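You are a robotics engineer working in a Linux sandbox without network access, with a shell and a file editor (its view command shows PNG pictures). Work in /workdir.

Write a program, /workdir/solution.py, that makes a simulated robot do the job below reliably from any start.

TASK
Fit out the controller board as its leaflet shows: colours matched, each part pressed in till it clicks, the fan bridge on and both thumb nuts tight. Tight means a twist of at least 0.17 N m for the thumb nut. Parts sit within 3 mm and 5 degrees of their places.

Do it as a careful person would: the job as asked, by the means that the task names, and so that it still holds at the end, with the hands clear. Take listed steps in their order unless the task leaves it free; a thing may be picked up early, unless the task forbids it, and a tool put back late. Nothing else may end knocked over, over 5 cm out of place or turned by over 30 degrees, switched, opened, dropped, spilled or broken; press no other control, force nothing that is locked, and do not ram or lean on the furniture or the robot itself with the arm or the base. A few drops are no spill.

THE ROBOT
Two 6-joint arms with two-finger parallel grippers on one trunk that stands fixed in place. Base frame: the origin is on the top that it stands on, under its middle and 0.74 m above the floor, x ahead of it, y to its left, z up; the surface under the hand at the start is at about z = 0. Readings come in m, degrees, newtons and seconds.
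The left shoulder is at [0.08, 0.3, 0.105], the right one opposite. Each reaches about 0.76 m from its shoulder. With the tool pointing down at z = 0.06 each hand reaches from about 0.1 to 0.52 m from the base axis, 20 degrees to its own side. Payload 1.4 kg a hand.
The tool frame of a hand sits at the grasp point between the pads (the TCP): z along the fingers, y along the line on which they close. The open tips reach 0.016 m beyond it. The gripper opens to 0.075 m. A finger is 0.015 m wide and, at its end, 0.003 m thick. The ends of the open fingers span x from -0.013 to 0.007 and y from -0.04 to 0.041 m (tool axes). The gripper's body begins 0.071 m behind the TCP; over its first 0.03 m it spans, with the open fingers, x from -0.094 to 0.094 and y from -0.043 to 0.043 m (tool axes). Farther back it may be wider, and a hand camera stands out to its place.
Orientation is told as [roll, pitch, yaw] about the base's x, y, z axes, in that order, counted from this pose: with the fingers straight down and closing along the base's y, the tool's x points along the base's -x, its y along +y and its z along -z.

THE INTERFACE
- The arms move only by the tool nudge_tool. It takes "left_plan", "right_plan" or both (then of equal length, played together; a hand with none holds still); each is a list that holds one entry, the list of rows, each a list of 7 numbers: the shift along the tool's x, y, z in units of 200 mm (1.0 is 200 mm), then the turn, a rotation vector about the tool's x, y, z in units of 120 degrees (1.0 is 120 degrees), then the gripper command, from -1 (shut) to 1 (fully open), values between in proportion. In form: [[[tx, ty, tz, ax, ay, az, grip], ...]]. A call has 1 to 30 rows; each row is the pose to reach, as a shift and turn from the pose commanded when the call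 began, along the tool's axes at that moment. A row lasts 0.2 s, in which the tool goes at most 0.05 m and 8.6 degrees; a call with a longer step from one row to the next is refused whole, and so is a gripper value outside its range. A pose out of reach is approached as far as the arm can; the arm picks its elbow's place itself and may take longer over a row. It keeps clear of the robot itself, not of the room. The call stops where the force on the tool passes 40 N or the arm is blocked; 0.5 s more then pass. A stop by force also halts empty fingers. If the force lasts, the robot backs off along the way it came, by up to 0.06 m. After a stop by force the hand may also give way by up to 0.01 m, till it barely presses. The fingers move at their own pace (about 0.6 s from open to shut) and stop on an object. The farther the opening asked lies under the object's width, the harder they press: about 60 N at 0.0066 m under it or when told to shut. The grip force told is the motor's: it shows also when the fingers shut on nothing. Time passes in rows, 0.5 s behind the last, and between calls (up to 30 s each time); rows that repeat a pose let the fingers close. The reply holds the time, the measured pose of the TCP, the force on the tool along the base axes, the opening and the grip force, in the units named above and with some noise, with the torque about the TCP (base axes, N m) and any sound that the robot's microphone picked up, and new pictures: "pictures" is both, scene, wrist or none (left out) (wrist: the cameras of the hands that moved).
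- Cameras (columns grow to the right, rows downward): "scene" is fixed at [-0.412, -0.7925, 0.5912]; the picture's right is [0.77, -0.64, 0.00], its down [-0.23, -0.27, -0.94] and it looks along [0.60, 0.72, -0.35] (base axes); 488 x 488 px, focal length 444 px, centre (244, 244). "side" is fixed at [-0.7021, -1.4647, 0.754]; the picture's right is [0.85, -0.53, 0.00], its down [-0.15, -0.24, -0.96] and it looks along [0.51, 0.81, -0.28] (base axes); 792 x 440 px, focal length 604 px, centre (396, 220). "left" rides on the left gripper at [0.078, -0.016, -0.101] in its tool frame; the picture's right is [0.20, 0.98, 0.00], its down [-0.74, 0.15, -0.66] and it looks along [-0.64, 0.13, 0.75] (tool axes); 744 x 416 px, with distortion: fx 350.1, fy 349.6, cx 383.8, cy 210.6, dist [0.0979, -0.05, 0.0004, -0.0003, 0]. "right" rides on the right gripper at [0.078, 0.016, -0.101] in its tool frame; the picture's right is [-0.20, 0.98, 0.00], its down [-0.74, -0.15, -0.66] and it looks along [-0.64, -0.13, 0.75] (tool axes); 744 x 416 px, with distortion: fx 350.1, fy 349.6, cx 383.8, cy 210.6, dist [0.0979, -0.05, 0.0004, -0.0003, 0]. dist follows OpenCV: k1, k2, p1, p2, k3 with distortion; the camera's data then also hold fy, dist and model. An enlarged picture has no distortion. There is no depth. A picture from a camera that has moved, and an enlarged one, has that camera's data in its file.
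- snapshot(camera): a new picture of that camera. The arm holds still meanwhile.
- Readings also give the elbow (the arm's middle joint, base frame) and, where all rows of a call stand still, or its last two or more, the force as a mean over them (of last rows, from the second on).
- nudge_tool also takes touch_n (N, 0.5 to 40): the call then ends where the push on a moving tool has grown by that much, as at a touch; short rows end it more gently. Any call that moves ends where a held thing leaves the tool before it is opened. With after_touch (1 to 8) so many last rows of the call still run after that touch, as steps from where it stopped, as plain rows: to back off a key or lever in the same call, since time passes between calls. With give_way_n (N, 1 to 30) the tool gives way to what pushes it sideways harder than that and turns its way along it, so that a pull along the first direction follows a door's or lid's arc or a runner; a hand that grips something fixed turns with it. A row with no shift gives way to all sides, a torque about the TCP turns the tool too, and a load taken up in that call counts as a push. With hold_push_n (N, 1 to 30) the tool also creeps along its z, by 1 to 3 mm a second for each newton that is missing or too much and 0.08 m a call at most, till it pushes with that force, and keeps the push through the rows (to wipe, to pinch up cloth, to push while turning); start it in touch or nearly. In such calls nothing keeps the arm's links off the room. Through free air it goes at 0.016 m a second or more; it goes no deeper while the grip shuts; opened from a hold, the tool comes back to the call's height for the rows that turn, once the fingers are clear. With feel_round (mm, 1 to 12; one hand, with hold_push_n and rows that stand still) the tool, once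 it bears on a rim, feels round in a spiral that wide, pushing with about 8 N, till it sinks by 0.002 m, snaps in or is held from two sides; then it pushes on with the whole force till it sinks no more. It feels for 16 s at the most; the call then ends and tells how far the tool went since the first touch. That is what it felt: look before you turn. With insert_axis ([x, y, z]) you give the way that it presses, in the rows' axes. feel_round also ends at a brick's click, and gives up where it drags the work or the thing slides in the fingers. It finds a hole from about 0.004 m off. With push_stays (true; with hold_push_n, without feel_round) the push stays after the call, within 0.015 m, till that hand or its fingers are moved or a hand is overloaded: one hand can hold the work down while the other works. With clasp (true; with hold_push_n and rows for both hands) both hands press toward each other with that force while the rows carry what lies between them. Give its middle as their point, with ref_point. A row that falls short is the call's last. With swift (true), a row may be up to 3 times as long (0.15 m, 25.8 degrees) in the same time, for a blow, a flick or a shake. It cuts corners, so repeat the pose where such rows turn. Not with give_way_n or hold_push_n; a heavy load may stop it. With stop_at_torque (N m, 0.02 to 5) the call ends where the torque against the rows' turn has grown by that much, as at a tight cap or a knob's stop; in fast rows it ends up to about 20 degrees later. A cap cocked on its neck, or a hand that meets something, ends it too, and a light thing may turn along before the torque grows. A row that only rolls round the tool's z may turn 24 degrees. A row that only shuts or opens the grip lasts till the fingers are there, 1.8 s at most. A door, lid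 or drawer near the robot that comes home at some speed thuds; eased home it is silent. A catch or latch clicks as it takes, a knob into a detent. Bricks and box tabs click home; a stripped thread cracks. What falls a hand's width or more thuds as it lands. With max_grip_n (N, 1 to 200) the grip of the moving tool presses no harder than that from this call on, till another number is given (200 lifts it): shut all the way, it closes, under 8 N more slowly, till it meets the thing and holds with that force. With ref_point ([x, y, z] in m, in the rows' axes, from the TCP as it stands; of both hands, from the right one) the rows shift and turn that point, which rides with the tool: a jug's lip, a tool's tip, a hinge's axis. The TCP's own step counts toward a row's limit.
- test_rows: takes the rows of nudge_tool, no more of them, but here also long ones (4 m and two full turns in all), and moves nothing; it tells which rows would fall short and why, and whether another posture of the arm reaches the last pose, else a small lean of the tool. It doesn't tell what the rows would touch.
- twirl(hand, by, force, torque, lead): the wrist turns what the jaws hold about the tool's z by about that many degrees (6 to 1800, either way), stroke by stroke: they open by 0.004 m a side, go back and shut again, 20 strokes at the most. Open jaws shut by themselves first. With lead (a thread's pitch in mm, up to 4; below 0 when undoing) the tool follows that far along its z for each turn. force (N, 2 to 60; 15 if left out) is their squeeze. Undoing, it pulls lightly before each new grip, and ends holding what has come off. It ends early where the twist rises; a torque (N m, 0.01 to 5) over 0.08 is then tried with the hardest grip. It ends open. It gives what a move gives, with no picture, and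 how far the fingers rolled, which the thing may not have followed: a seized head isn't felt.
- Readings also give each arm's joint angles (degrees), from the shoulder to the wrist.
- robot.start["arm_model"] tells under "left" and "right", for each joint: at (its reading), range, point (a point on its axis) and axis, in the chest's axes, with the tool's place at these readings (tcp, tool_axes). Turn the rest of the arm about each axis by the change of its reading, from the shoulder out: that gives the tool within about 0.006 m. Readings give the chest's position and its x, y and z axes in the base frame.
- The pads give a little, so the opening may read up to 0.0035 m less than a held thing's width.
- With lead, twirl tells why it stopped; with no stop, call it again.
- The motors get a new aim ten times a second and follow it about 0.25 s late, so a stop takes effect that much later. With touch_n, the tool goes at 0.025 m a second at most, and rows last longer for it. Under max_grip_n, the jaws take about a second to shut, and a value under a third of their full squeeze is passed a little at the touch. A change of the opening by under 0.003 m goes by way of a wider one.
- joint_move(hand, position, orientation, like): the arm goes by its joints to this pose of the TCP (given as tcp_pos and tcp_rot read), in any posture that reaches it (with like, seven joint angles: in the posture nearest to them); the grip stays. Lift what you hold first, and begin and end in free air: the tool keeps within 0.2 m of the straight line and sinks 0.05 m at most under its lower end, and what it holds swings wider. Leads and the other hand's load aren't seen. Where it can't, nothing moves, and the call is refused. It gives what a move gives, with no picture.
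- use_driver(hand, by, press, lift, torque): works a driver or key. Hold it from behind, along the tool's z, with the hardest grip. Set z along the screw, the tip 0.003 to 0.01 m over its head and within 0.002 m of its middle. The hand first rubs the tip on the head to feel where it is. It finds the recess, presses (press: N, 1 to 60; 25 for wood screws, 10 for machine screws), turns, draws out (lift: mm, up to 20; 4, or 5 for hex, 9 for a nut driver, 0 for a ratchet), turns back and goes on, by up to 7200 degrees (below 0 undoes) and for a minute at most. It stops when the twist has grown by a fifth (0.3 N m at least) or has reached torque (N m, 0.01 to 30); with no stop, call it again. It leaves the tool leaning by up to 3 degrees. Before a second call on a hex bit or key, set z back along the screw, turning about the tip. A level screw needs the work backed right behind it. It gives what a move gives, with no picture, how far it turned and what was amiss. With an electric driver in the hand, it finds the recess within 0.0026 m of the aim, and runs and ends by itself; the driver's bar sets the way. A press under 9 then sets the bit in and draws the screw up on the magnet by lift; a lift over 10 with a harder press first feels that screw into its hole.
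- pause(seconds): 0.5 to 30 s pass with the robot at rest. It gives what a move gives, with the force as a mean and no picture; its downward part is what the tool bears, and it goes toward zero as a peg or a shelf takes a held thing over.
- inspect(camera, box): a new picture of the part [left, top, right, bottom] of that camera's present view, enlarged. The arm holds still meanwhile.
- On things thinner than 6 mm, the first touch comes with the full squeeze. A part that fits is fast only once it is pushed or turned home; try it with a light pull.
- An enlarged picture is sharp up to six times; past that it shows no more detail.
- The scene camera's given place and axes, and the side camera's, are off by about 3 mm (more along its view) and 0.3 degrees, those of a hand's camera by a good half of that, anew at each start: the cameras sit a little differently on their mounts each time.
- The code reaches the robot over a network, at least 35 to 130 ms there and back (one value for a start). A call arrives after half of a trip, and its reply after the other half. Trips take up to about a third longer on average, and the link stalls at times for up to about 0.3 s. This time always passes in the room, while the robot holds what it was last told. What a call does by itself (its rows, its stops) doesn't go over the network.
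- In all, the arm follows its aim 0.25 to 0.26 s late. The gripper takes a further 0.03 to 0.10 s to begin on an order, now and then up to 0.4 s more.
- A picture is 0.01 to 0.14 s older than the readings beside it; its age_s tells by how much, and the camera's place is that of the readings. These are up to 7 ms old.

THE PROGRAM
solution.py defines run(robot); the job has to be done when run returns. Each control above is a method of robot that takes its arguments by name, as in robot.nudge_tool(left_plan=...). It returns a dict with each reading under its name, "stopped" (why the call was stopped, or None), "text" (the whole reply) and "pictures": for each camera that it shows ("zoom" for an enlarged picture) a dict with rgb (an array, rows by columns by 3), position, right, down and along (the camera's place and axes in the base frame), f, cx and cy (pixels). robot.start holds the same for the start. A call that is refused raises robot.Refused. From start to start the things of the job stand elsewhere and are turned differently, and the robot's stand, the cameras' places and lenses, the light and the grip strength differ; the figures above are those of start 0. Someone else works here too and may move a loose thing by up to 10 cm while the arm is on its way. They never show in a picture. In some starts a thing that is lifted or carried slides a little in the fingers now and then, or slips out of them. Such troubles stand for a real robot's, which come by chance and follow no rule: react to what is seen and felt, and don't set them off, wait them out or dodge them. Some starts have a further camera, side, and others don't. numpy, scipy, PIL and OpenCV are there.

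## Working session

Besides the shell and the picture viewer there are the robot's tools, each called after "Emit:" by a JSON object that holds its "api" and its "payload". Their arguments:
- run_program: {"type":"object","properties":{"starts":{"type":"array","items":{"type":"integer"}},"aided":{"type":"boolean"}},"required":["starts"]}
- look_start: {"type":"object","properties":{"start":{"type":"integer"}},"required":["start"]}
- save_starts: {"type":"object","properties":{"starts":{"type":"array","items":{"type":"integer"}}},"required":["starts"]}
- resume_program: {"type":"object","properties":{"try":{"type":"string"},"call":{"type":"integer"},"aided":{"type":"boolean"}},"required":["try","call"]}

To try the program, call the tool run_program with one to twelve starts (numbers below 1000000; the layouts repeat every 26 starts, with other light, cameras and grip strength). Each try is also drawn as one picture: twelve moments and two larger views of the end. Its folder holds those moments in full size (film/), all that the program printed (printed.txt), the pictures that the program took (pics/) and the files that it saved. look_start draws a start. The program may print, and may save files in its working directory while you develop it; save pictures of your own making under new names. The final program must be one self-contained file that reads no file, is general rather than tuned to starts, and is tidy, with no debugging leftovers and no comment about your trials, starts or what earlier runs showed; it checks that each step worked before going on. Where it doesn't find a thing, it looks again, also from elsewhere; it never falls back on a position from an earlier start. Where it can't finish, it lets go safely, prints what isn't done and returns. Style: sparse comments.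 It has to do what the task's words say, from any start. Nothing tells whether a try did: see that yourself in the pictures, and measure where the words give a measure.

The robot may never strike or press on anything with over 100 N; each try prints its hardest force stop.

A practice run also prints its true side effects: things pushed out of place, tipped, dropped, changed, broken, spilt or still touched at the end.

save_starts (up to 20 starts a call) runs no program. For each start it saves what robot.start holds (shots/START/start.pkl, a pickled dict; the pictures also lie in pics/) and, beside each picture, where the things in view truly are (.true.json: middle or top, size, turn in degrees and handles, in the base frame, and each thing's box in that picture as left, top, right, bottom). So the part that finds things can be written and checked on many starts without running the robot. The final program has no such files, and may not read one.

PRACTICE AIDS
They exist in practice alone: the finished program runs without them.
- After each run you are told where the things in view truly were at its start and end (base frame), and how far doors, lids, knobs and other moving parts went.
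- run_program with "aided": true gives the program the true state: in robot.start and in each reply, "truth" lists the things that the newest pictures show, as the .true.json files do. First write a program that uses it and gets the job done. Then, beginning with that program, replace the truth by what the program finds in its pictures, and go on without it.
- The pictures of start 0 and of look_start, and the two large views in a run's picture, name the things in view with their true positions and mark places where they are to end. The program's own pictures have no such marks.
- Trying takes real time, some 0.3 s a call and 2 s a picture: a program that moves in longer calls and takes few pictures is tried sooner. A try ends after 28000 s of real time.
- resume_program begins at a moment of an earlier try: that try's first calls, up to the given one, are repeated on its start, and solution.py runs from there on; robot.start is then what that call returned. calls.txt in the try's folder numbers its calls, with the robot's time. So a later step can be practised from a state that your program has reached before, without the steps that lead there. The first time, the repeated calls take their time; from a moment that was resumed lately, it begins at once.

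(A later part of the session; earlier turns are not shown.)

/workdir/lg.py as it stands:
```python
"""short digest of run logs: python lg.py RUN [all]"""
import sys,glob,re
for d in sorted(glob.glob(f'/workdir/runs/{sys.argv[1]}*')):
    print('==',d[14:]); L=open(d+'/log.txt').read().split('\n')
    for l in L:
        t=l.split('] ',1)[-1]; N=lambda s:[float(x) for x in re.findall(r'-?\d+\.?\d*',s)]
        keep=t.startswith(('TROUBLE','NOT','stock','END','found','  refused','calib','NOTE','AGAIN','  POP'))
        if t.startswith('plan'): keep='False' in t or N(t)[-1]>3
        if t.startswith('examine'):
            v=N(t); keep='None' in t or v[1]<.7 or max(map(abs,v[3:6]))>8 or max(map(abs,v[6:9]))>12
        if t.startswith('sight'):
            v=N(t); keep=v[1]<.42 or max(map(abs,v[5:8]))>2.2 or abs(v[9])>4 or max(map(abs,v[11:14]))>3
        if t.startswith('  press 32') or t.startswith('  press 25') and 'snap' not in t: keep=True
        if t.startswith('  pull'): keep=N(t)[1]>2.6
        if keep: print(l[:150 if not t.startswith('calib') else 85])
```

Emit:
{"api": "run_program", "payload": {"starts": [103,110,113,118,121,125]}}

```text
start 103: the program ran to its end; ended at 2694 s after 1118 calls; force stops 0; side effects: none; picture: runs/041_start103/film.png
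truly, at the start (base frame, m): fan bridge middle [0.375, -0.057, 0.007], turned -93.0 degrees; red driver module middle [0.093, 0.087, 0.011], turned 20.0 degrees; red heat sink middle [0.19, 0.084, 0.009], turned -171.0 degrees; blue driver module middle [0.133, -0.112, 0.011], turned -100.0 degrees; blue heat sink middle [0.286, 0.198, 0.009], turned -118.0 degrees; yellow driver module middle [0.417, 0.209, 0.011], turned 150.0 degrees; yellow heat sink middle [0.328, 0.178, 0.009], turned -156.0 degrees; purple driver module middle [0.329, 0.128, 0.011], turned -7.0 degrees; purple heat sink middle [0.192, 0.202, 0.009], turned -16.0 degrees; terminal block middle [0.262, -0.248, 0.011], turned 37.0 degrees; terminal block middle [0.463, -0.345, 0.011], turned 169.0 degrees; terminal block middle [0.363, -0.205, 0.011], turned -55.0 degrees; terminal block middle [0.018, -0.132, 0.011], turned 69.0 degrees; processor module middle [0.419, 0.145, 0.01], turned -134.0 degrees; relay middle [0.168, -0.006, 0.016], turned 45.0 degrees; red fuse middle [0.129, -0.062, 0.015], turned 113.0 degrees
truly, at the end (base frame, m): fan bridge middle [0.318, -0.05, 0.057], turned -90.0 degrees; red driver module middle [0.317, 0.019, 0.023], turned -90.0 degrees; red heat sink middle [0.322, 0.019, 0.039], turned 91.0 degrees; blue driver module middle [0.317, -0.027, 0.023], turned -90.0 degrees; blue heat sink middle [0.322, -0.027, 0.039], turned -90.0 degrees; yellow driver module middle [0.317, -0.073, 0.023], turned -90.0 degrees; yellow heat sink middle [0.322, -0.073, 0.039], turned 90.0 degrees; purple driver module middle [0.317, -0.119, 0.023], turned -90.0 degrees; purple heat sink middle [0.322, -0.119, 0.039], turned 90.0 degrees; terminal block middle [0.221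, -0.073, 0.023], turned -90.0 degrees; terminal block middle [0.221, -0.119, 0.023], turned -90.0 degrees; terminal block middle [0.221, -0.027, 0.023], turned -90.0 degrees; terminal block middle [0.221, 0.019, 0.023], turned -90.0 degrees; processor module middle [0.265, 0.016, 0.022], turned -90.0 degrees; relay middle [0.265, -0.046, 0.028], turned -90.0 degrees; red fuse middle [0.265, -0.088, 0.026], turned -90.0 degrees
Not done: thumb nut (there is no way to grasp it).

start 110: the program ran to its end; ended at 2760 s after 1181 calls; force stops 0; side effects: none; picture: runs/041_start110/film.png
truly, at the start (base frame, m): fan bridge middle [0.443, -0.145, 0.007], turned -88.0 degrees; red driver module middle [0.235, 0.077, 0.011], turned 131.0 degrees; red heat sink middle [0.125, -0.028, 0.009], turned -44.0 degrees; blue driver module middle [0.158, -0.096, 0.011], turned -147.0 degrees; blue heat sink middle [0.447, 0.07, 0.009], turned 2.0 degrees; yellow driver module middle [0.439, 0.194, 0.011], turned 64.0 degrees; yellow heat sink middle [0.361, 0.172, 0.009], turned -13.0 degrees; purple driver module middle [0.132, 0.015, 0.011], turned -99.0 degrees; purple heat sink middle [0.238, 0.019, 0.009], turned -113.0 degrees; terminal block middle [0.366, -0.291, 0.011], turned 21.0 degrees; terminal block middle [0.448, -0.322, 0.011], turned -109.0 degrees; terminal block middle [0.217, -0.302, 0.011], turned -109.0 degrees; terminal block middle [0.32, -0.27, 0.011], turned 130.0 degrees; processor module middle [0.401, 0.052, 0.01], turned -94.0 degrees; relay middle [0.499, -0.137, 0.016], turned -132.0 degrees; red fuse middle [0.138, -0.317, 0.015], turned -7.0 degrees
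truly, at the end (base frame, m): fan bridge middle [0.368, -0.1, 0.057], turned -90.0 degrees; red driver module middle [0.367, -0.031, 0.023], turned -90.0 degrees; red heat sink middle [0.372, -0.031, 0.039], turned -90.0 degrees; blue driver module middle [0.367, -0.077, 0.023], turned -90.0 degrees; blue heat sink middle [0.372, -0.077, 0.039], turned -90.0 degrees; yellow driver module middle [0.367, -0.123, 0.023], turned -90.0 degrees; yellow heat sink middle [0.372, -0.123, 0.039], turned -89.0 degrees; purple driver module middle [0.367, -0.169, 0.023], turned -90.0 degrees; purple heat sink middle [0.372, -0.169, 0.039], turned -90.0 degrees; terminal block middle [0.271, -0.077, 0.023], turned -90.0 degrees; terminal block middle [0.271, -0.169, 0.023], turned -90.0 degrees; terminal block middle [0.271, -0.123, 0.023], turned -90.0 degrees; terminal block middle [0.271, -0.031, 0.023], turned -90.0 degrees; processor module middle [0.315, -0.034, 0.022], turned -90.0 degrees; relay middle [0.315, -0.096, 0.028], turned -90.0 degrees; red fuse middle [0.315, -0.138, 0.026], turned 90.0 degrees

start 113: the program ran to its end; ended at 2927 s after 1293 calls; force stops 0; side effects: none; picture: runs/041_start113/film.png
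truly, at the start (base frame, m): fan bridge middle [0.435, -0.221, 0.007], turned -83.0 degrees; red driver module middle [0.501, -0.101, 0.011], turned 158.0 degrees; red heat sink middle [0.341, 0.132, 0.009], turned 123.0 degrees; blue driver module middle [0.1, 0.123, 0.011], turned 130.0 degrees; blue heat sink middle [0.329, 0.095, 0.009], turned 127.0 degrees; yellow driver module middle [0.27, 0.035, 0.011], turned -92.0 degrees; yellow heat sink middle [0.18, 0.03, 0.009], turned -18.0 degrees; purple driver module middle [0.375, 0.061, 0.011], turned -94.0 degrees; purple heat sink middle [0.424, -0.073, 0.009], turned 102.0 degrees; terminal block middle [0.514, -0.302, 0.011], turned 21.0 degrees; terminal block middle [0.344, -0.27, 0.011], turned 162.0 degrees; processor module middle [0.49, -0.025, 0.01], turned -91.0 degrees; relay middle [0.44, 0.114, 0.016], turned 130.0 degrees; red fuse middle [0.191, -0.15, 0.015], turned -144.0 degrees; blue fuse middle [0.194, -0.013, 0.015], turned -63.0 degrees; yellow fuse middle [0.292, -0.414, 0.015], turned 60.0 degrees
truly, at the end (base frame, m): fan bridge middle [0.367, -0.099, 0.057], turned -90.0 degrees; red driver module middle [0.367, -0.031, 0.023], turned -90.0 degrees; red heat sink middle [0.372, -0.031, 0.039], turned 90.0 degrees; blue driver module middle [0.367, -0.077, 0.023], turned -90.0 degrees; blue heat sink middle [0.372, -0.077, 0.039], turned 90.0 degrees; yellow driver module middle [0.367, -0.123, 0.023], turned -90.0 degrees; yellow heat sink middle [0.372, -0.123, 0.039], turned -90.0 degrees; purple driver module middle [0.367, -0.169, 0.023], turned -90.0 degrees; purple heat sink middle [0.372, -0.144, 0.019], turned 89.0 degrees; terminal block middle [0.271, -0.031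, 0.023], turned -90.0 degrees; terminal block middle [0.271, -0.169, 0.023], turned -90.0 degrees; terminal block middle [0.271, -0.077, 0.023], turned -91.0 degrees; processor module middle [0.315, -0.034, 0.022], turned -90.0 degrees; relay middle [0.315, -0.096, 0.028], turned -90.0 degrees; red fuse middle [0.315, -0.138, 0.026], turned -90.0 degrees; blue fuse middle [0.315, -0.166, 0.026], turned -90.0 degrees
Not done: purple heat sink (it was not found).
Not done: thumb nut (the fingers met something).

start 118: the program ran to its end; ended at 2236 s after 892 calls; force stops 0; side effects: none; picture: runs/041_start118/film.png
truly, at the start (base frame, m): fan bridge middle [0.192, 0.227, 0.007], turned -82.0 degrees; red driver module middle [0.259, 0.447, 0.011], turned 165.0 degrees; red heat sink middle [0.129, 0.31, 0.009], turned 147.0 degrees; blue driver module middle [0.251, 0.563, 0.011], turned 176.0 degrees; blue heat sink middle [0.291, 0.528, 0.009], turned -117.0 degrees; yellow driver module middle [0.451, 0.591, 0.011], turned -106.0 degrees; yellow heat sink middle [0.196, 0.562, 0.009], turned 76.0 degrees; purple driver module middle [0.131, 0.375, 0.011], turned -136.0 degrees; purple heat sink middle [0.49, 0.403, 0.009], turned -1.0 degrees; terminal block middle [0.409, 0.322, 0.011], turned -85.0 degrees; terminal block middle [0.502, 0.046, 0.011], turned -84.0 degrees; terminal block middle [0.185, -0.006, 0.011], turned -58.0 degrees; terminal block middle [0.447, 0.292, 0.011], turned -131.0 degrees; processor module middle [0.44, 0.508, 0.01], turned 12.0 degrees; relay middle [0.454, 0.219, 0.016], turned 105.0 degrees; red fuse middle [0.121, 0.061, 0.015], turned -127.0 degrees
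truly, at the end (base frame, m): fan bridge middle [0.367, 0.3, 0.057], turned -90.0 degrees; red driver module middle [0.367, 0.369, 0.023], turned -89.0 degrees; red heat sink middle [0.372, 0.369, 0.039], turned -90.0 degrees; blue driver module middle [0.367, 0.323, 0.023], turned -90.0 degrees; blue heat sink middle [0.372, 0.323, 0.039], turned -90.0 degrees; yellow driver module middle [0.367, 0.277, 0.023], turned -90.0 degrees; yellow heat sink middle [0.372, 0.277, 0.039], turned -90.0 degrees; purple driver module middle [0.367, 0.231, 0.023], turned -90.0 degrees; purple heat sink middle [0.372, 0.231, 0.039], turned 90.0 degrees; terminal block middle [0.271, 0.369, 0.023], turned -90.0 degrees; terminal block middle [0.271, 0.277, 0.023], turned -90.0 degrees; terminal block middle [0.271, 0.231, 0.023], turned -90.0 degrees; terminal block middle [0.271, 0.323, 0.023], turned -90.0 degrees; processor module middle [0.315, 0.366, 0.022], turned -89.0 degrees; relay middle [0.315, 0.304, 0.028], turned -90.0 degrees; red fuse middle [0.315, 0.262, 0.026], turned -90.0 degrees

start 121: the program ran to its end; ended at 1646 s after 697 calls; force stops 0; side effects: none; picture: runs/041_start121/film.png
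truly, at the start (base frame, m): fan bridge middle [0.44, -0.089, 0.007], turned -100.0 degrees; red driver module middle [0.122, 0.027, 0.011], turned -113.0 degrees; red heat sink middle [0.21, 0.216, 0.009], turned -50.0 degrees; blue driver module middle [0.376, 0.14, 0.011], turned 127.0 degrees; yellow driver module middle [0.275, 0.059, 0.011], turned 16.0 degrees; yellow heat sink middle [0.316, 0.091, 0.009], turned -166.0 degrees; purple driver module middle [0.151, -0.09, 0.011], turned -173.0 degrees; purple heat sink middle [0.078, -0.031, 0.009], turned -178.0 degrees; terminal block middle [0.183, 0.012, 0.011], turned -44.0 degrees; terminal block middle [0.203, -0.302, 0.011], turned -63.0 degrees; terminal block middle [0.511, -0.2, 0.011], turned 63.0 degrees; terminal block middle [0.305, -0.403, 0.011], turned -51.0 degrees; processor module middle [0.444, 0.08, 0.01], turned -88.0 degrees; relay middle [0.567, -0.337, 0.016], turned 130.0 degrees; red fuse middle [0.155, -0.191, 0.015], turned 2.0 degrees; blue fuse middle [0.48, -0.283, 0.015], turned 50.0 degrees
truly, at the end (base frame, m): fan bridge middle [0.367, -0.1, 0.057], turned -90.0 degrees; red driver module middle [0.367, -0.031, 0.023], turned -90.0 degrees; blue driver module middle [0.367, -0.077, 0.023], turned -90.0 degrees; yellow driver module middle [0.367, -0.123, 0.023], turned -90.0 degrees; purple driver module middle [0.367, -0.169, 0.023], turned -90.0 degrees; terminal block middle [0.271, -0.031, 0.023], turned -90.0 degrees; terminal block middle [0.271, -0.123, 0.023], turned -90.0 degrees; terminal block middle [0.271, -0.077, 0.023], turned -90.0 degrees; terminal block middle [0.271, -0.169, 0.023], turned -89.0 degrees; processor module middle [0.315, -0.034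, 0.022], turned -90.0 degrees; relay middle [0.315, -0.096, 0.028], turned -89.0 degrees; red fuse middle [0.315, -0.138, 0.026], turned 90.0 degrees; blue fuse middle [0.315, -0.166, 0.026], turned 90.0 degrees; yellow fuse middle [0.315, -0.194, 0.026], turned -90.0 degrees; thumb nut middle [0.359, -0.178, 0.06], turned -11.0 degrees; thumb nut middle [0.367, 0.002, 0.06], turned -53.0 degrees
Not done: thumb nut (there is no way to grasp it).

start 125: the program ran to its end; ended at 2337 s after 991 calls; force stops 0; side effects: none; picture: runs/041_start125/film.png
truly, at the start (base frame, m): fan bridge middle [0.448, 0.2, 0.007], turned -90.0 degrees; red driver module middle [0.242, 0.356, 0.011], turned 93.0 degrees; red heat sink middle [0.493, 0.296, 0.009], turned -41.0 degrees; blue driver module middle [0.198, 0.099, 0.011], turned -97.0 degrees; yellow driver module middle [0.564, 0.475, 0.011], turned -122.0 degrees; yellow heat sink middle [0.511, 0.487, 0.009], turned -27.0 degrees; purple driver module middle [0.311, 0.359, 0.011], turned -72.0 degrees; purple heat sink middle [0.517, 0.26, 0.009], turned -91.0 degrees; terminal block middle [0.505, 0.115, 0.011], turned -22.0 degrees; terminal block middle [0.158, 0.278, 0.011], turned 80.0 degrees; terminal block middle [0.09, 0.018, 0.011], turned -31.0 degrees; terminal block middle [0.463, -0.013, 0.011], turned 167.0 degrees; processor module middle [0.437, 0.41, 0.01], turned 72.0 degrees; relay middle [0.507, 0.199, 0.016], turned -84.0 degrees; red fuse middle [0.548, -0.042, 0.015], turned -57.0 degrees; blue fuse middle [0.477, 0.026, 0.015], turned -113.0 degrees
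truly, at the end (base frame, m): fan bridge middle [0.367, 0.201, 0.057], turned -90.0 degrees; red driver module middle [0.367, 0.269, 0.023], turned -90.0 degrees; red heat sink middle [0.372, 0.269, 0.039], turned -90.0 degrees; blue driver module middle [0.367, 0.223, 0.023], turned -90.0 degrees; yellow driver module middle [0.367, 0.177, 0.023], turned -90.0 degrees; yellow heat sink middle [0.372, 0.177, 0.039], turned -90.0 degrees; purple driver module middle [0.367, 0.131, 0.023], turned -90.0 degrees; purple heat sink middle [0.372, 0.131, 0.039], turned -90.0 degrees; terminal block middle [0.271, 0.223, 0.023], turned -90.0 degrees; terminal block middle [0.271, 0.269, 0.023], turned -90.0 degrees; terminal block middle [0.271, 0.177, 0.023], turned -90.0 degrees; terminal block middle [0.271, 0.131, 0.023], turned -91.0 degrees; processor module middle [0.315, 0.266, 0.022], turned -90.0 degrees; relay middle [0.315, 0.204, 0.028], turned -90.0 degrees; red fuse middle [0.315, 0.162, 0.026], turned -90.0 degrees; blue fuse middle [0.315, 0.134, 0.026], turned -90.0 degrees
Not done: blue heat sink (it is not where it was).
```

```bash
cd /workdir; cat opt.py; python lg.py 041 | grep -v refused | cut -c1-160 | head -150
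```

```text
DROPS=0.3
ONLY=None
== 041_start103
[82 136s 193] calib [9, 10] rms [1.9, 1.19, 1.07, 0.32, 0.36, 0.18] stand [-6.1  0.1 
[82 136s 396] stock [('blue fuse', 0.56, 1.0), ('terminal block', 0.55, 1.0), ('terminal block', 0.52, 1.0), ('fan bridge', 0.51, 1.0)] 20
[132 285s 524] examine 7 purple driver module None
[134 291s 529] found again [236.4 169.1  10.9] 0.8418 1.0
[134 291s 529] TROUBLE purple driver module Failed('it is not where it was')
[149 318s 554] NOTE dropped purple driver module [55.2 33.6 24.7] 0.0001
[149 318s 554] TROUBLE purple driver module Failed('dropped on purpose')
[175 374s 613] NOTE perched 10 purple driver module 0.75 0.8 [48.  25.8 14.1] [0.51, 0.02, 0.86]
[177 396s 627] plan purple driver module right (0, 1, -1, -35, 0, 0) final False cost 3.8
[219 486s 707] NOTE dropped red heat sink [-70.   53.8  34.6] 0.0
[219 486s 707] TROUBLE red heat sink Failed('dropped on purpose')
[237 522s 759] NOTE perched 17 red heat sink 0.45 0.44 [-66.9  48.9  20.7] [-0.64, 0.7, -0.33]
[237 522s 761] plan red heat sink left (0, 2, -1, 0, 0, 7) final False cost 15.8
[244 551s 784] sight 19 0.1 42 0.46 20 inhand [-0.2 -0.  -0.1  0.  -0.1 -0.1] host [ 1.3  0.4 -0.2 -0.  -0.  -0.1]
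[250 560s 794] examine 20 red heat sink 0.69 0.74 [-4.4 -0.1  0.   0.  -0.  -7.3]
[252 572s 804] plan red heat sink right (0, 0, 1, -60, 0, 0) final False cost 4.4
[257 586s 814] examine 22 red heat sink 0.61 0.81 [ -16.3    7.6    0.   -54.8 -114.8  127.2]
[259 599s 823] plan red heat sink left (0, 1, -1, -90, 0, 0) final False cost 9.9
[262 605s 829] examine 24 red heat sink 0.67 0.75 [-1.3 -0.7 -0.  -0.   0.   0.9]
[273 625s 848] examine 26 red heat sink 0.67 0.74 [-0.1 -0.6  0.  -0.   0.   0.3]
[274 632s 854] plan red heat sink right (0, 1, -1, -60, 0, 0) final False cost 4.4
[292 668s 888] examine 29 red heat sink 0.87 0.93 [  -6.5    1.1   17.1    0.5 -180.     0. ]
[294 679s 900] plan red heat sink left (0, 1, -1, 135, 0, 0) final False cost 11.0
[298 686s 910] examine 31 red heat sink 0.87 0.47 [  -3.    -3.1  -17.1    2.2 -178.8   -0.5]
[307 707s 928] sight 33 0.19 46 0.85 578 inhand [-0.3 -0.3  1.6 -0.   0.3 -0.1] host [-0.9 -0.4 -0.5 -0.  -0.  -0.2]
[312 718s 939] sight 34 0.23 56 0.82 559 inhand [-0.  -0.6  1.6 -0.1  2.1 -0.2] host [-1.2 -0.5 -0.4 -0.  -0.  -0.2]
[316 728s 946]   press 25 [-0.9 -1.  -1. ] [-1.2, 1.9, 22.5] []
[317 728s 947]   press 32 [-3.   0.4 -6.1] [-1.1, 1.6, 27.9] []
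[320 733s 952] sight 35 0.2 56 0.83 565 inhand [-0.1 -0.2  0.1 -0.   0.  -0.1] host [-0.8 -0.7 -0.6 -0.1 -0.  -0.2]
[324 742s 959]   press 25 [-1.8  0.  -5.1] [0.8, -0.1, 22.8] []
[325 743s 961]   press 32 [-2.6  1.8 -8.5] [-1.4, 1.1, 27.4] []
[328 748s 966] sight 36 0.23 38 0.86 585 inhand [-0.6 -0.2 -0.1 -0.   0.4 -0. ] host [-1.1 -0.8 -0.6 -0.  -0.  -0.2]
[332 757s 975]   press 25 [-0.6  0.1 -1.4] [0.3, -0.5, 23.1] []
[333 758s 976]   press 32 [-2.2  2.1 -5.8] [-1.5, 1.0, 27.5] []
[336 762s 982] sight 37 0.19 26 0.85 626 inhand [-0.9  0.1 -0.6  0.   0.3  0. ] host [-1.1 -0.8 -0.5 -0.  -0.  -0.2]
[340 771s 990]   press 25 [ 0.3  0.7 -4.6] [0.2, -0.3, 22.0] []
[341 772s 991]   press 32 [-1.8  2.1 -9.4] [-0.5, 0.6, 27.2] []
[342 773s 992] TROUBLE red heat sink Failed('it does not go in')
[356 803s 1021] sight 40 0.25 53 0.86 571 inhand [-0.  -0.3  0.2 -0.1 -0.8 -0.1] host [-1.  -0.2 -0.4 -0.   0.  -0.2]
[361 814s 1035] sight 41 0.22 45 0.84 568 inhand [-1.1 -0.7 -0.3 -0.1  0.5 -0.2] host [-1.5 -0.1 -0.8  0.  -0.  -0.2]
[366 826s 1050] sight 42 0.3 49 0.82 580 inhand [-0.4 -0.5  0.3 -0.   0.5 -0.2] host [-1.6 -0.3 -0.7 -0.  -0.  -0.2]
[370 834s 1060]   press 25 [-0.8 -1.9 -1.7] [-0.7, 0.6, 23.0] []
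[371 835s 1061]   press 32 [-2.6 -0.4 -5.7] [-0.7, 1.0, 27.6] []
[374 840s 1068] sight 43 0.37 59 0.82 556 inhand [-0.3  0.  -0.1 -0.   0.2  0. ] host [-0.9 -0.2 -0.6 -0.  -0.  -0.2]
[379 851s 1082] sight 44 0.35 51 0.82 579 inhand [-0.2 -0.3  0.2 -0.   0.3 -0.1] host [-1.2 -0.4 -0.8 -0.   0.  -0.2]
[383 860s 1092]   press 25 [-0.7 -0.9 -1.8] [0.3, -0.2, 23.4] []
[384 861s 1094]   press 32 [-2.6  0.3 -5.2] [-0.2, -0.1, 28.1] []
[385 862s 1095] TROUBLE red heat sink Failed('it does not go in')
[394 879s 1117] examine 46 red heat sink 0.86 0.81 [   1.     0.9   17.2 -126.2  127.    -0.2]
[394 879s 1120] plan red heat sink left (0, 1, -1, 135, 0, 0) final False cost 11.3
[403 904s 1141] sight 48 0.39 49 0.0 0 inhand [ 0.4 -0.4  0.6  0.1 -0.5 -0.3] host [0. 0. 0. 0. 0. 0.]
[409 913s 1152] examine 49 red heat sink 0.8 0.72 [  17.4    6.4    0.    -0.    -0.  -179. ]
[409 913s 1154] plan red heat sink left (0, 1, 1, -60, 0, 0) final False cost 4.4
[424 949s 1192] examine 52 red heat sink 0.87 0.84 [  -3.6    3.1   17.  -180.    -1.9   -0. ]
[424 949s 1195] plan red heat sink left (0, 1, -1, 135, 0, 0) final False cost 11.0
[439 986s 1230] plan red heat sink left (0, 1, 1, -60, 0, 0) final False cost 4.5
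[462 1040s 1271]   POP True
[478 1073s 1296] AGAIN blue driver module left True
[484 1085s 1304] AGAIN blue heat sink left False
[495 1108s 1323] NOTE dropped yellow heat sink [22.6 50.8 35.6] 0.0
[495 1108s 1323] TROUBLE yellow heat sink Failed('dropped on purpose')
[517 1153s 1368] NOTE perched 61 yellow heat sink 0.89 0.86 [ 24.1 -15.9   6.9] [1.0, 0.01, 0.0]
[517 1153s 1370] plan yellow heat sink left (0, 2, 1, -30, 0, 13) final False cost 11.3
[526 1185s 1395] sight 63 0.57 164 0.3 108 inhand [-0.1 -0.1  0.3  0.   0.3 -0.1] host [-0.1 -3.6 -0.1 -0.  -0.   0.1]
[532 1194s 1409] plan yellow heat sink left (0, 1, -1, -60, 0, 0) final False cost 4.7
[542 1225s 1446] sight 66 0.38 23 0.55 415 inhand [-0.7 -0.1 -0.  -0.   0.4  0. ] host [-0.9  0.1  0.9 -0.1  0.  -0.1]
[586 1329s 1535] examine 72 terminal block 0.96 0.78 [  -2.5   -2.     0.2   -0.    -0.1 -177.5]
[609 1393s 1584] examine 75 terminal block 1.03 0.93 [ -1.4  -0.6  -0.9  -0.   -0.1 177.7]
[618 1418s 1606] NOTE dropped terminal block [ -7.1 -41.   24.2] 0.0
[618 1418s 1606] TROUBLE terminal block Failed('dropped on purpose')
[644 1474s 1668] NOTE perched 77 terminal block 0.72 0.73 [ 43.2 -37.4   9.5] [-0.0, 0.96, -0.28]
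[646 1491s 1681] plan terminal block right (0, 0, 1, 0, 0, 10) final False cost 11.0
[663 1526s 1717] plan terminal block left (0, 0, 1, -60, 0, 0) final False cost 4.3
[731 1680s 1862] NOTE dropped relay [ -6.5 -10.7  16.3] 0.0002
[731 1680s 1862] TROUBLE relay Failed('dropped on purpose')
[754 1732s 1922] NOTE perched 91 relay 0.76 0.76 [-0.8 14.5 17.5] [0.08, -0.96, -0.25]
[754 1732s 1926] plan relay right (0, 0, -1, -105, 0, 0) final False cost 9.4
[769 1779s 1971] plan relay left (0, 0, -1, -65, 0, 0) final False cost 4.0
[810 1870s 2053] NOTE dropped processor module [-36.  -20.2  36.7] 0.0003
[810 1870s 2053] TROUBLE processor module Failed('dropped on purpose')
[836 1928s 2108] NOTE perched 101 processor module 0.7 0.77 [-34.6 -31.5   9.8] [0.0, 0.01, 1.0]
[861 2005s 2165] sight 105 0.31 38 0.73 737 inhand [-0.5 -0.2 -0.  -0.1  0.1 -0.2] host [-0.5 -2.2  0.4 -0.2  0.1 -0.2]
[918 2137s 2278]   POP True
[934 2174s 2308] AGAIN red driver module left True
[940 2184s 2315] AGAIN red heat sink left False
[1078 2570s 2669] NOTE dropped thumb nut [91.3 36.4 64.1] 0.0
[1078 2570s 2669] TROUBLE thumb nut Failed('dropped on purpose')
[1100 2617s 2706] NOTE perched 121 thumb nut 0.11 0.01 [-3.3 44.2 44.9] [-0.0, -0.37, 0.93]
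[1106 2634s 2722] NOTE perched 122 thumb nut 0.21 0.13 [-91.5  30.3  46.7] [-0.03, -0.32, 0.95]
[1116 2658s 2740] NOTE perched 123 thumb nut 0.55 0.34 [-126.3   -0.1  -15.6] [-0.02, -0.02, 1.0]
[1116 2658s 2747] TROUBLE thumb nut Failed('there is no way to grasp it')
[1116 2658s 2754] TROUBLE thumb nut Failed('there is no way to grasp it')
[1116 2658s 2760] TROUBLE thumb nut Failed('there is no way to grasp it')
[1116 2658s 2767] TROUBLE thumb nut Failed('there is no way to grasp it')
[1116 2658s 2773] TROUBLE thumb nut Failed('there is no way to grasp it')
[1116 2658s 2780] TROUBLE thumb nut Failed('there is no way to grasp it')
[1116 2658s 2786] TROUBLE thumb nut Failed('there is no way to grasp it')
[1116 2658s 2793] TROUBLE thumb nut Failed('there is no way to grasp it')
[1116 2658s 2800] TROUBLE thumb nut Failed('there is no way to grasp it')
[1116 2658s 2807] TROUBLE thumb nut Failed('there is no way to grasp it')
[1116 2658s 2815] TROUBLE thumb nut Failed('there is no way to grasp it')
[1116 2658s 2822] TROUBLE thumb nut Failed('there is no way to grasp it')
[1116 2658s 2829] TROUBLE thumb nut Failed('there is no way to grasp it')
[1116 2658s 2835] TROUBLE thumb nut Failed('there is no way to grasp it')
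[1116 2658s 2841] TROUBLE thumb nut Failed('there is no way to grasp it')
[1116 2658s 2846] TROUBLE thumb nut Failed('there is no way to grasp it')
[1116 2658s 2852] TROUBLE thumb nut Failed('there is no way to grasp it')
[1116 2658s 2859] TROUBLE thumb nut Failed('there is no way to grasp it')
[1116 2658s 2865] TROUBLE thumb nut Failed('there is no way to grasp it')
[1118 2694s 2885] END 19 fitted 717 MB 518 cpu s
== 041_start110
[79 132s 182] calib [7, 10] rms [0.57, 0.61, 0.54, 0.2, 0.2, 0.13] stand [-5.  -0.1 -
[79 132s 376] stock [] 20
[89 186s 426] NOTE dropped red driver module [-77.8  47.3  18.9] 0.0
[89 186s 426] TROUBLE red driver module Failed('dropped on purpose')
[112 230s 488] NOTE perched 2 red driver module 0.7 0.78 [-64.6  53.6  17.6] [-0.99, 0.11, 0.05]
[114 252s 501] plan red driver module left (0, 1, 1, -55, 0, 0) final False cost 4.5
[157 348s 588] NOTE dropped blue driver module [-20.9  45.7  18.4] 0.0
[157 348s 588] TROUBLE blue driver module Failed('dropped on purpose')
[180 392s 638] NOTE perched 9 blue driver module 0.69 0.91 [-42.4  44.7  15.3] [0.83, 0.1, -0.55]
[182 413s 652] plan blue driver module left (0, 1, 1, 115, 0, 0) final False cost 9.4
[200 454s 691] plan blue driver module right (0, 1, -1, -60, 0, 0) final False cost 4.2
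[244 552s 787] NOTE dropped yellow driver module [14.7 54.9 21.9] 0.0001
[244 552s 787] TROUBLE yellow driver module Failed('dropped on purpose')
[265 594s 843] NOTE perched 19 yellow driver module 0.85 0.9 [12.7 52.3 17.7] [-0.0, -0.01, 1.0]
[286 656s 892] NOTE dropped purple driver module [69.5 46.4 15.4] 0.0
[286 656s 892] TROUBLE purple driver module Failed('dropped on purpose')
[309 708s 959] NOTE perched 23 purple driver module 0.77 0.92 [69.2 44.2 12.1] [0.0, -0.0, 1.0]
[362 835s 1053] NOTE dropped yellow heat sink [48.5 59.6 28.3] 0.0001
[362 835s 1053] TROUBLE yellow heat sink Failed('dropped on purpose')
[384 881s 1105] NOTE perched 31 yellow heat sink 0.79 0.91 [49.2 61.3  8.2] [-0.0, -0.0, 1.0]
[447 1032s 1248] NOTE dropped terminal block [ 23.2 -49.3  18.5] 0.0
[447 1032s 1248] TROUBLE terminal block Failed('dropped on purpose')
[471 1083s 1298] NOTE perched 41 terminal block 0.94 0.77 [ 30.9 -91.3  -5.2] [0.01, 1.0, -0.0]
[476 1107s 1314] plan terminal block left (0, 0, 1, -60, 0, 0) final False cost 4.4
[513 1195s 1387] examine 47 terminal block 1.03 0.94 [  -2.7    1.1   -0.    -0.    -0.  -179.9]
[565 1310s 1504] plan red fuse right (0, 1, -1, 35, -20, -1) final False cost 7.9
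[616 1425s 1606] NOTE dropped yellow fuse [100.3 -49.5  23.2] 0.0002
[616 1425s 1606] TROUBLE yellow fuse Failed('dropped on purpose')
[636 1464s 1649] NOTE perched 61 yellow fuse 0.37 0.31 [ 88.6 -23.6  17.7] [-0.4, 0.9, 0.19]
[638 1474s 1658] found again [268.9 241.7  14.5] 0.6435 0.9976
[642 1482s 1667] examine 62 yellow fuse 0.31 0.1 [  7.9  -1.6   4.4 -95.1 -10.5  32.8]
[644 1485s 1673] found again [272.7 256.    4.5] 0.4034 0.0
[646 1490s 1678] found again [ 382.2 -249.5   14.4] 0.7332 1.0
[646 1490s 1678] TROUBLE yellow fuse Failed('it is not where it was')
[650 1499s 1686] examine 63 yellow fuse None
[652 1502s 1691] found again [ 385.  -108.8    4.5] 0.3789 -0.0
[654 1509s 1698] found again [ 385.  -108.8    4.5] 0.3789 -0.0
[657 1519s 1708] found again [268.8 226.7  14.4] 0.662 1.0Exception ignored on flushing sys.stdout:
BrokenPipeError: [Errno 32] Broken pipe
```

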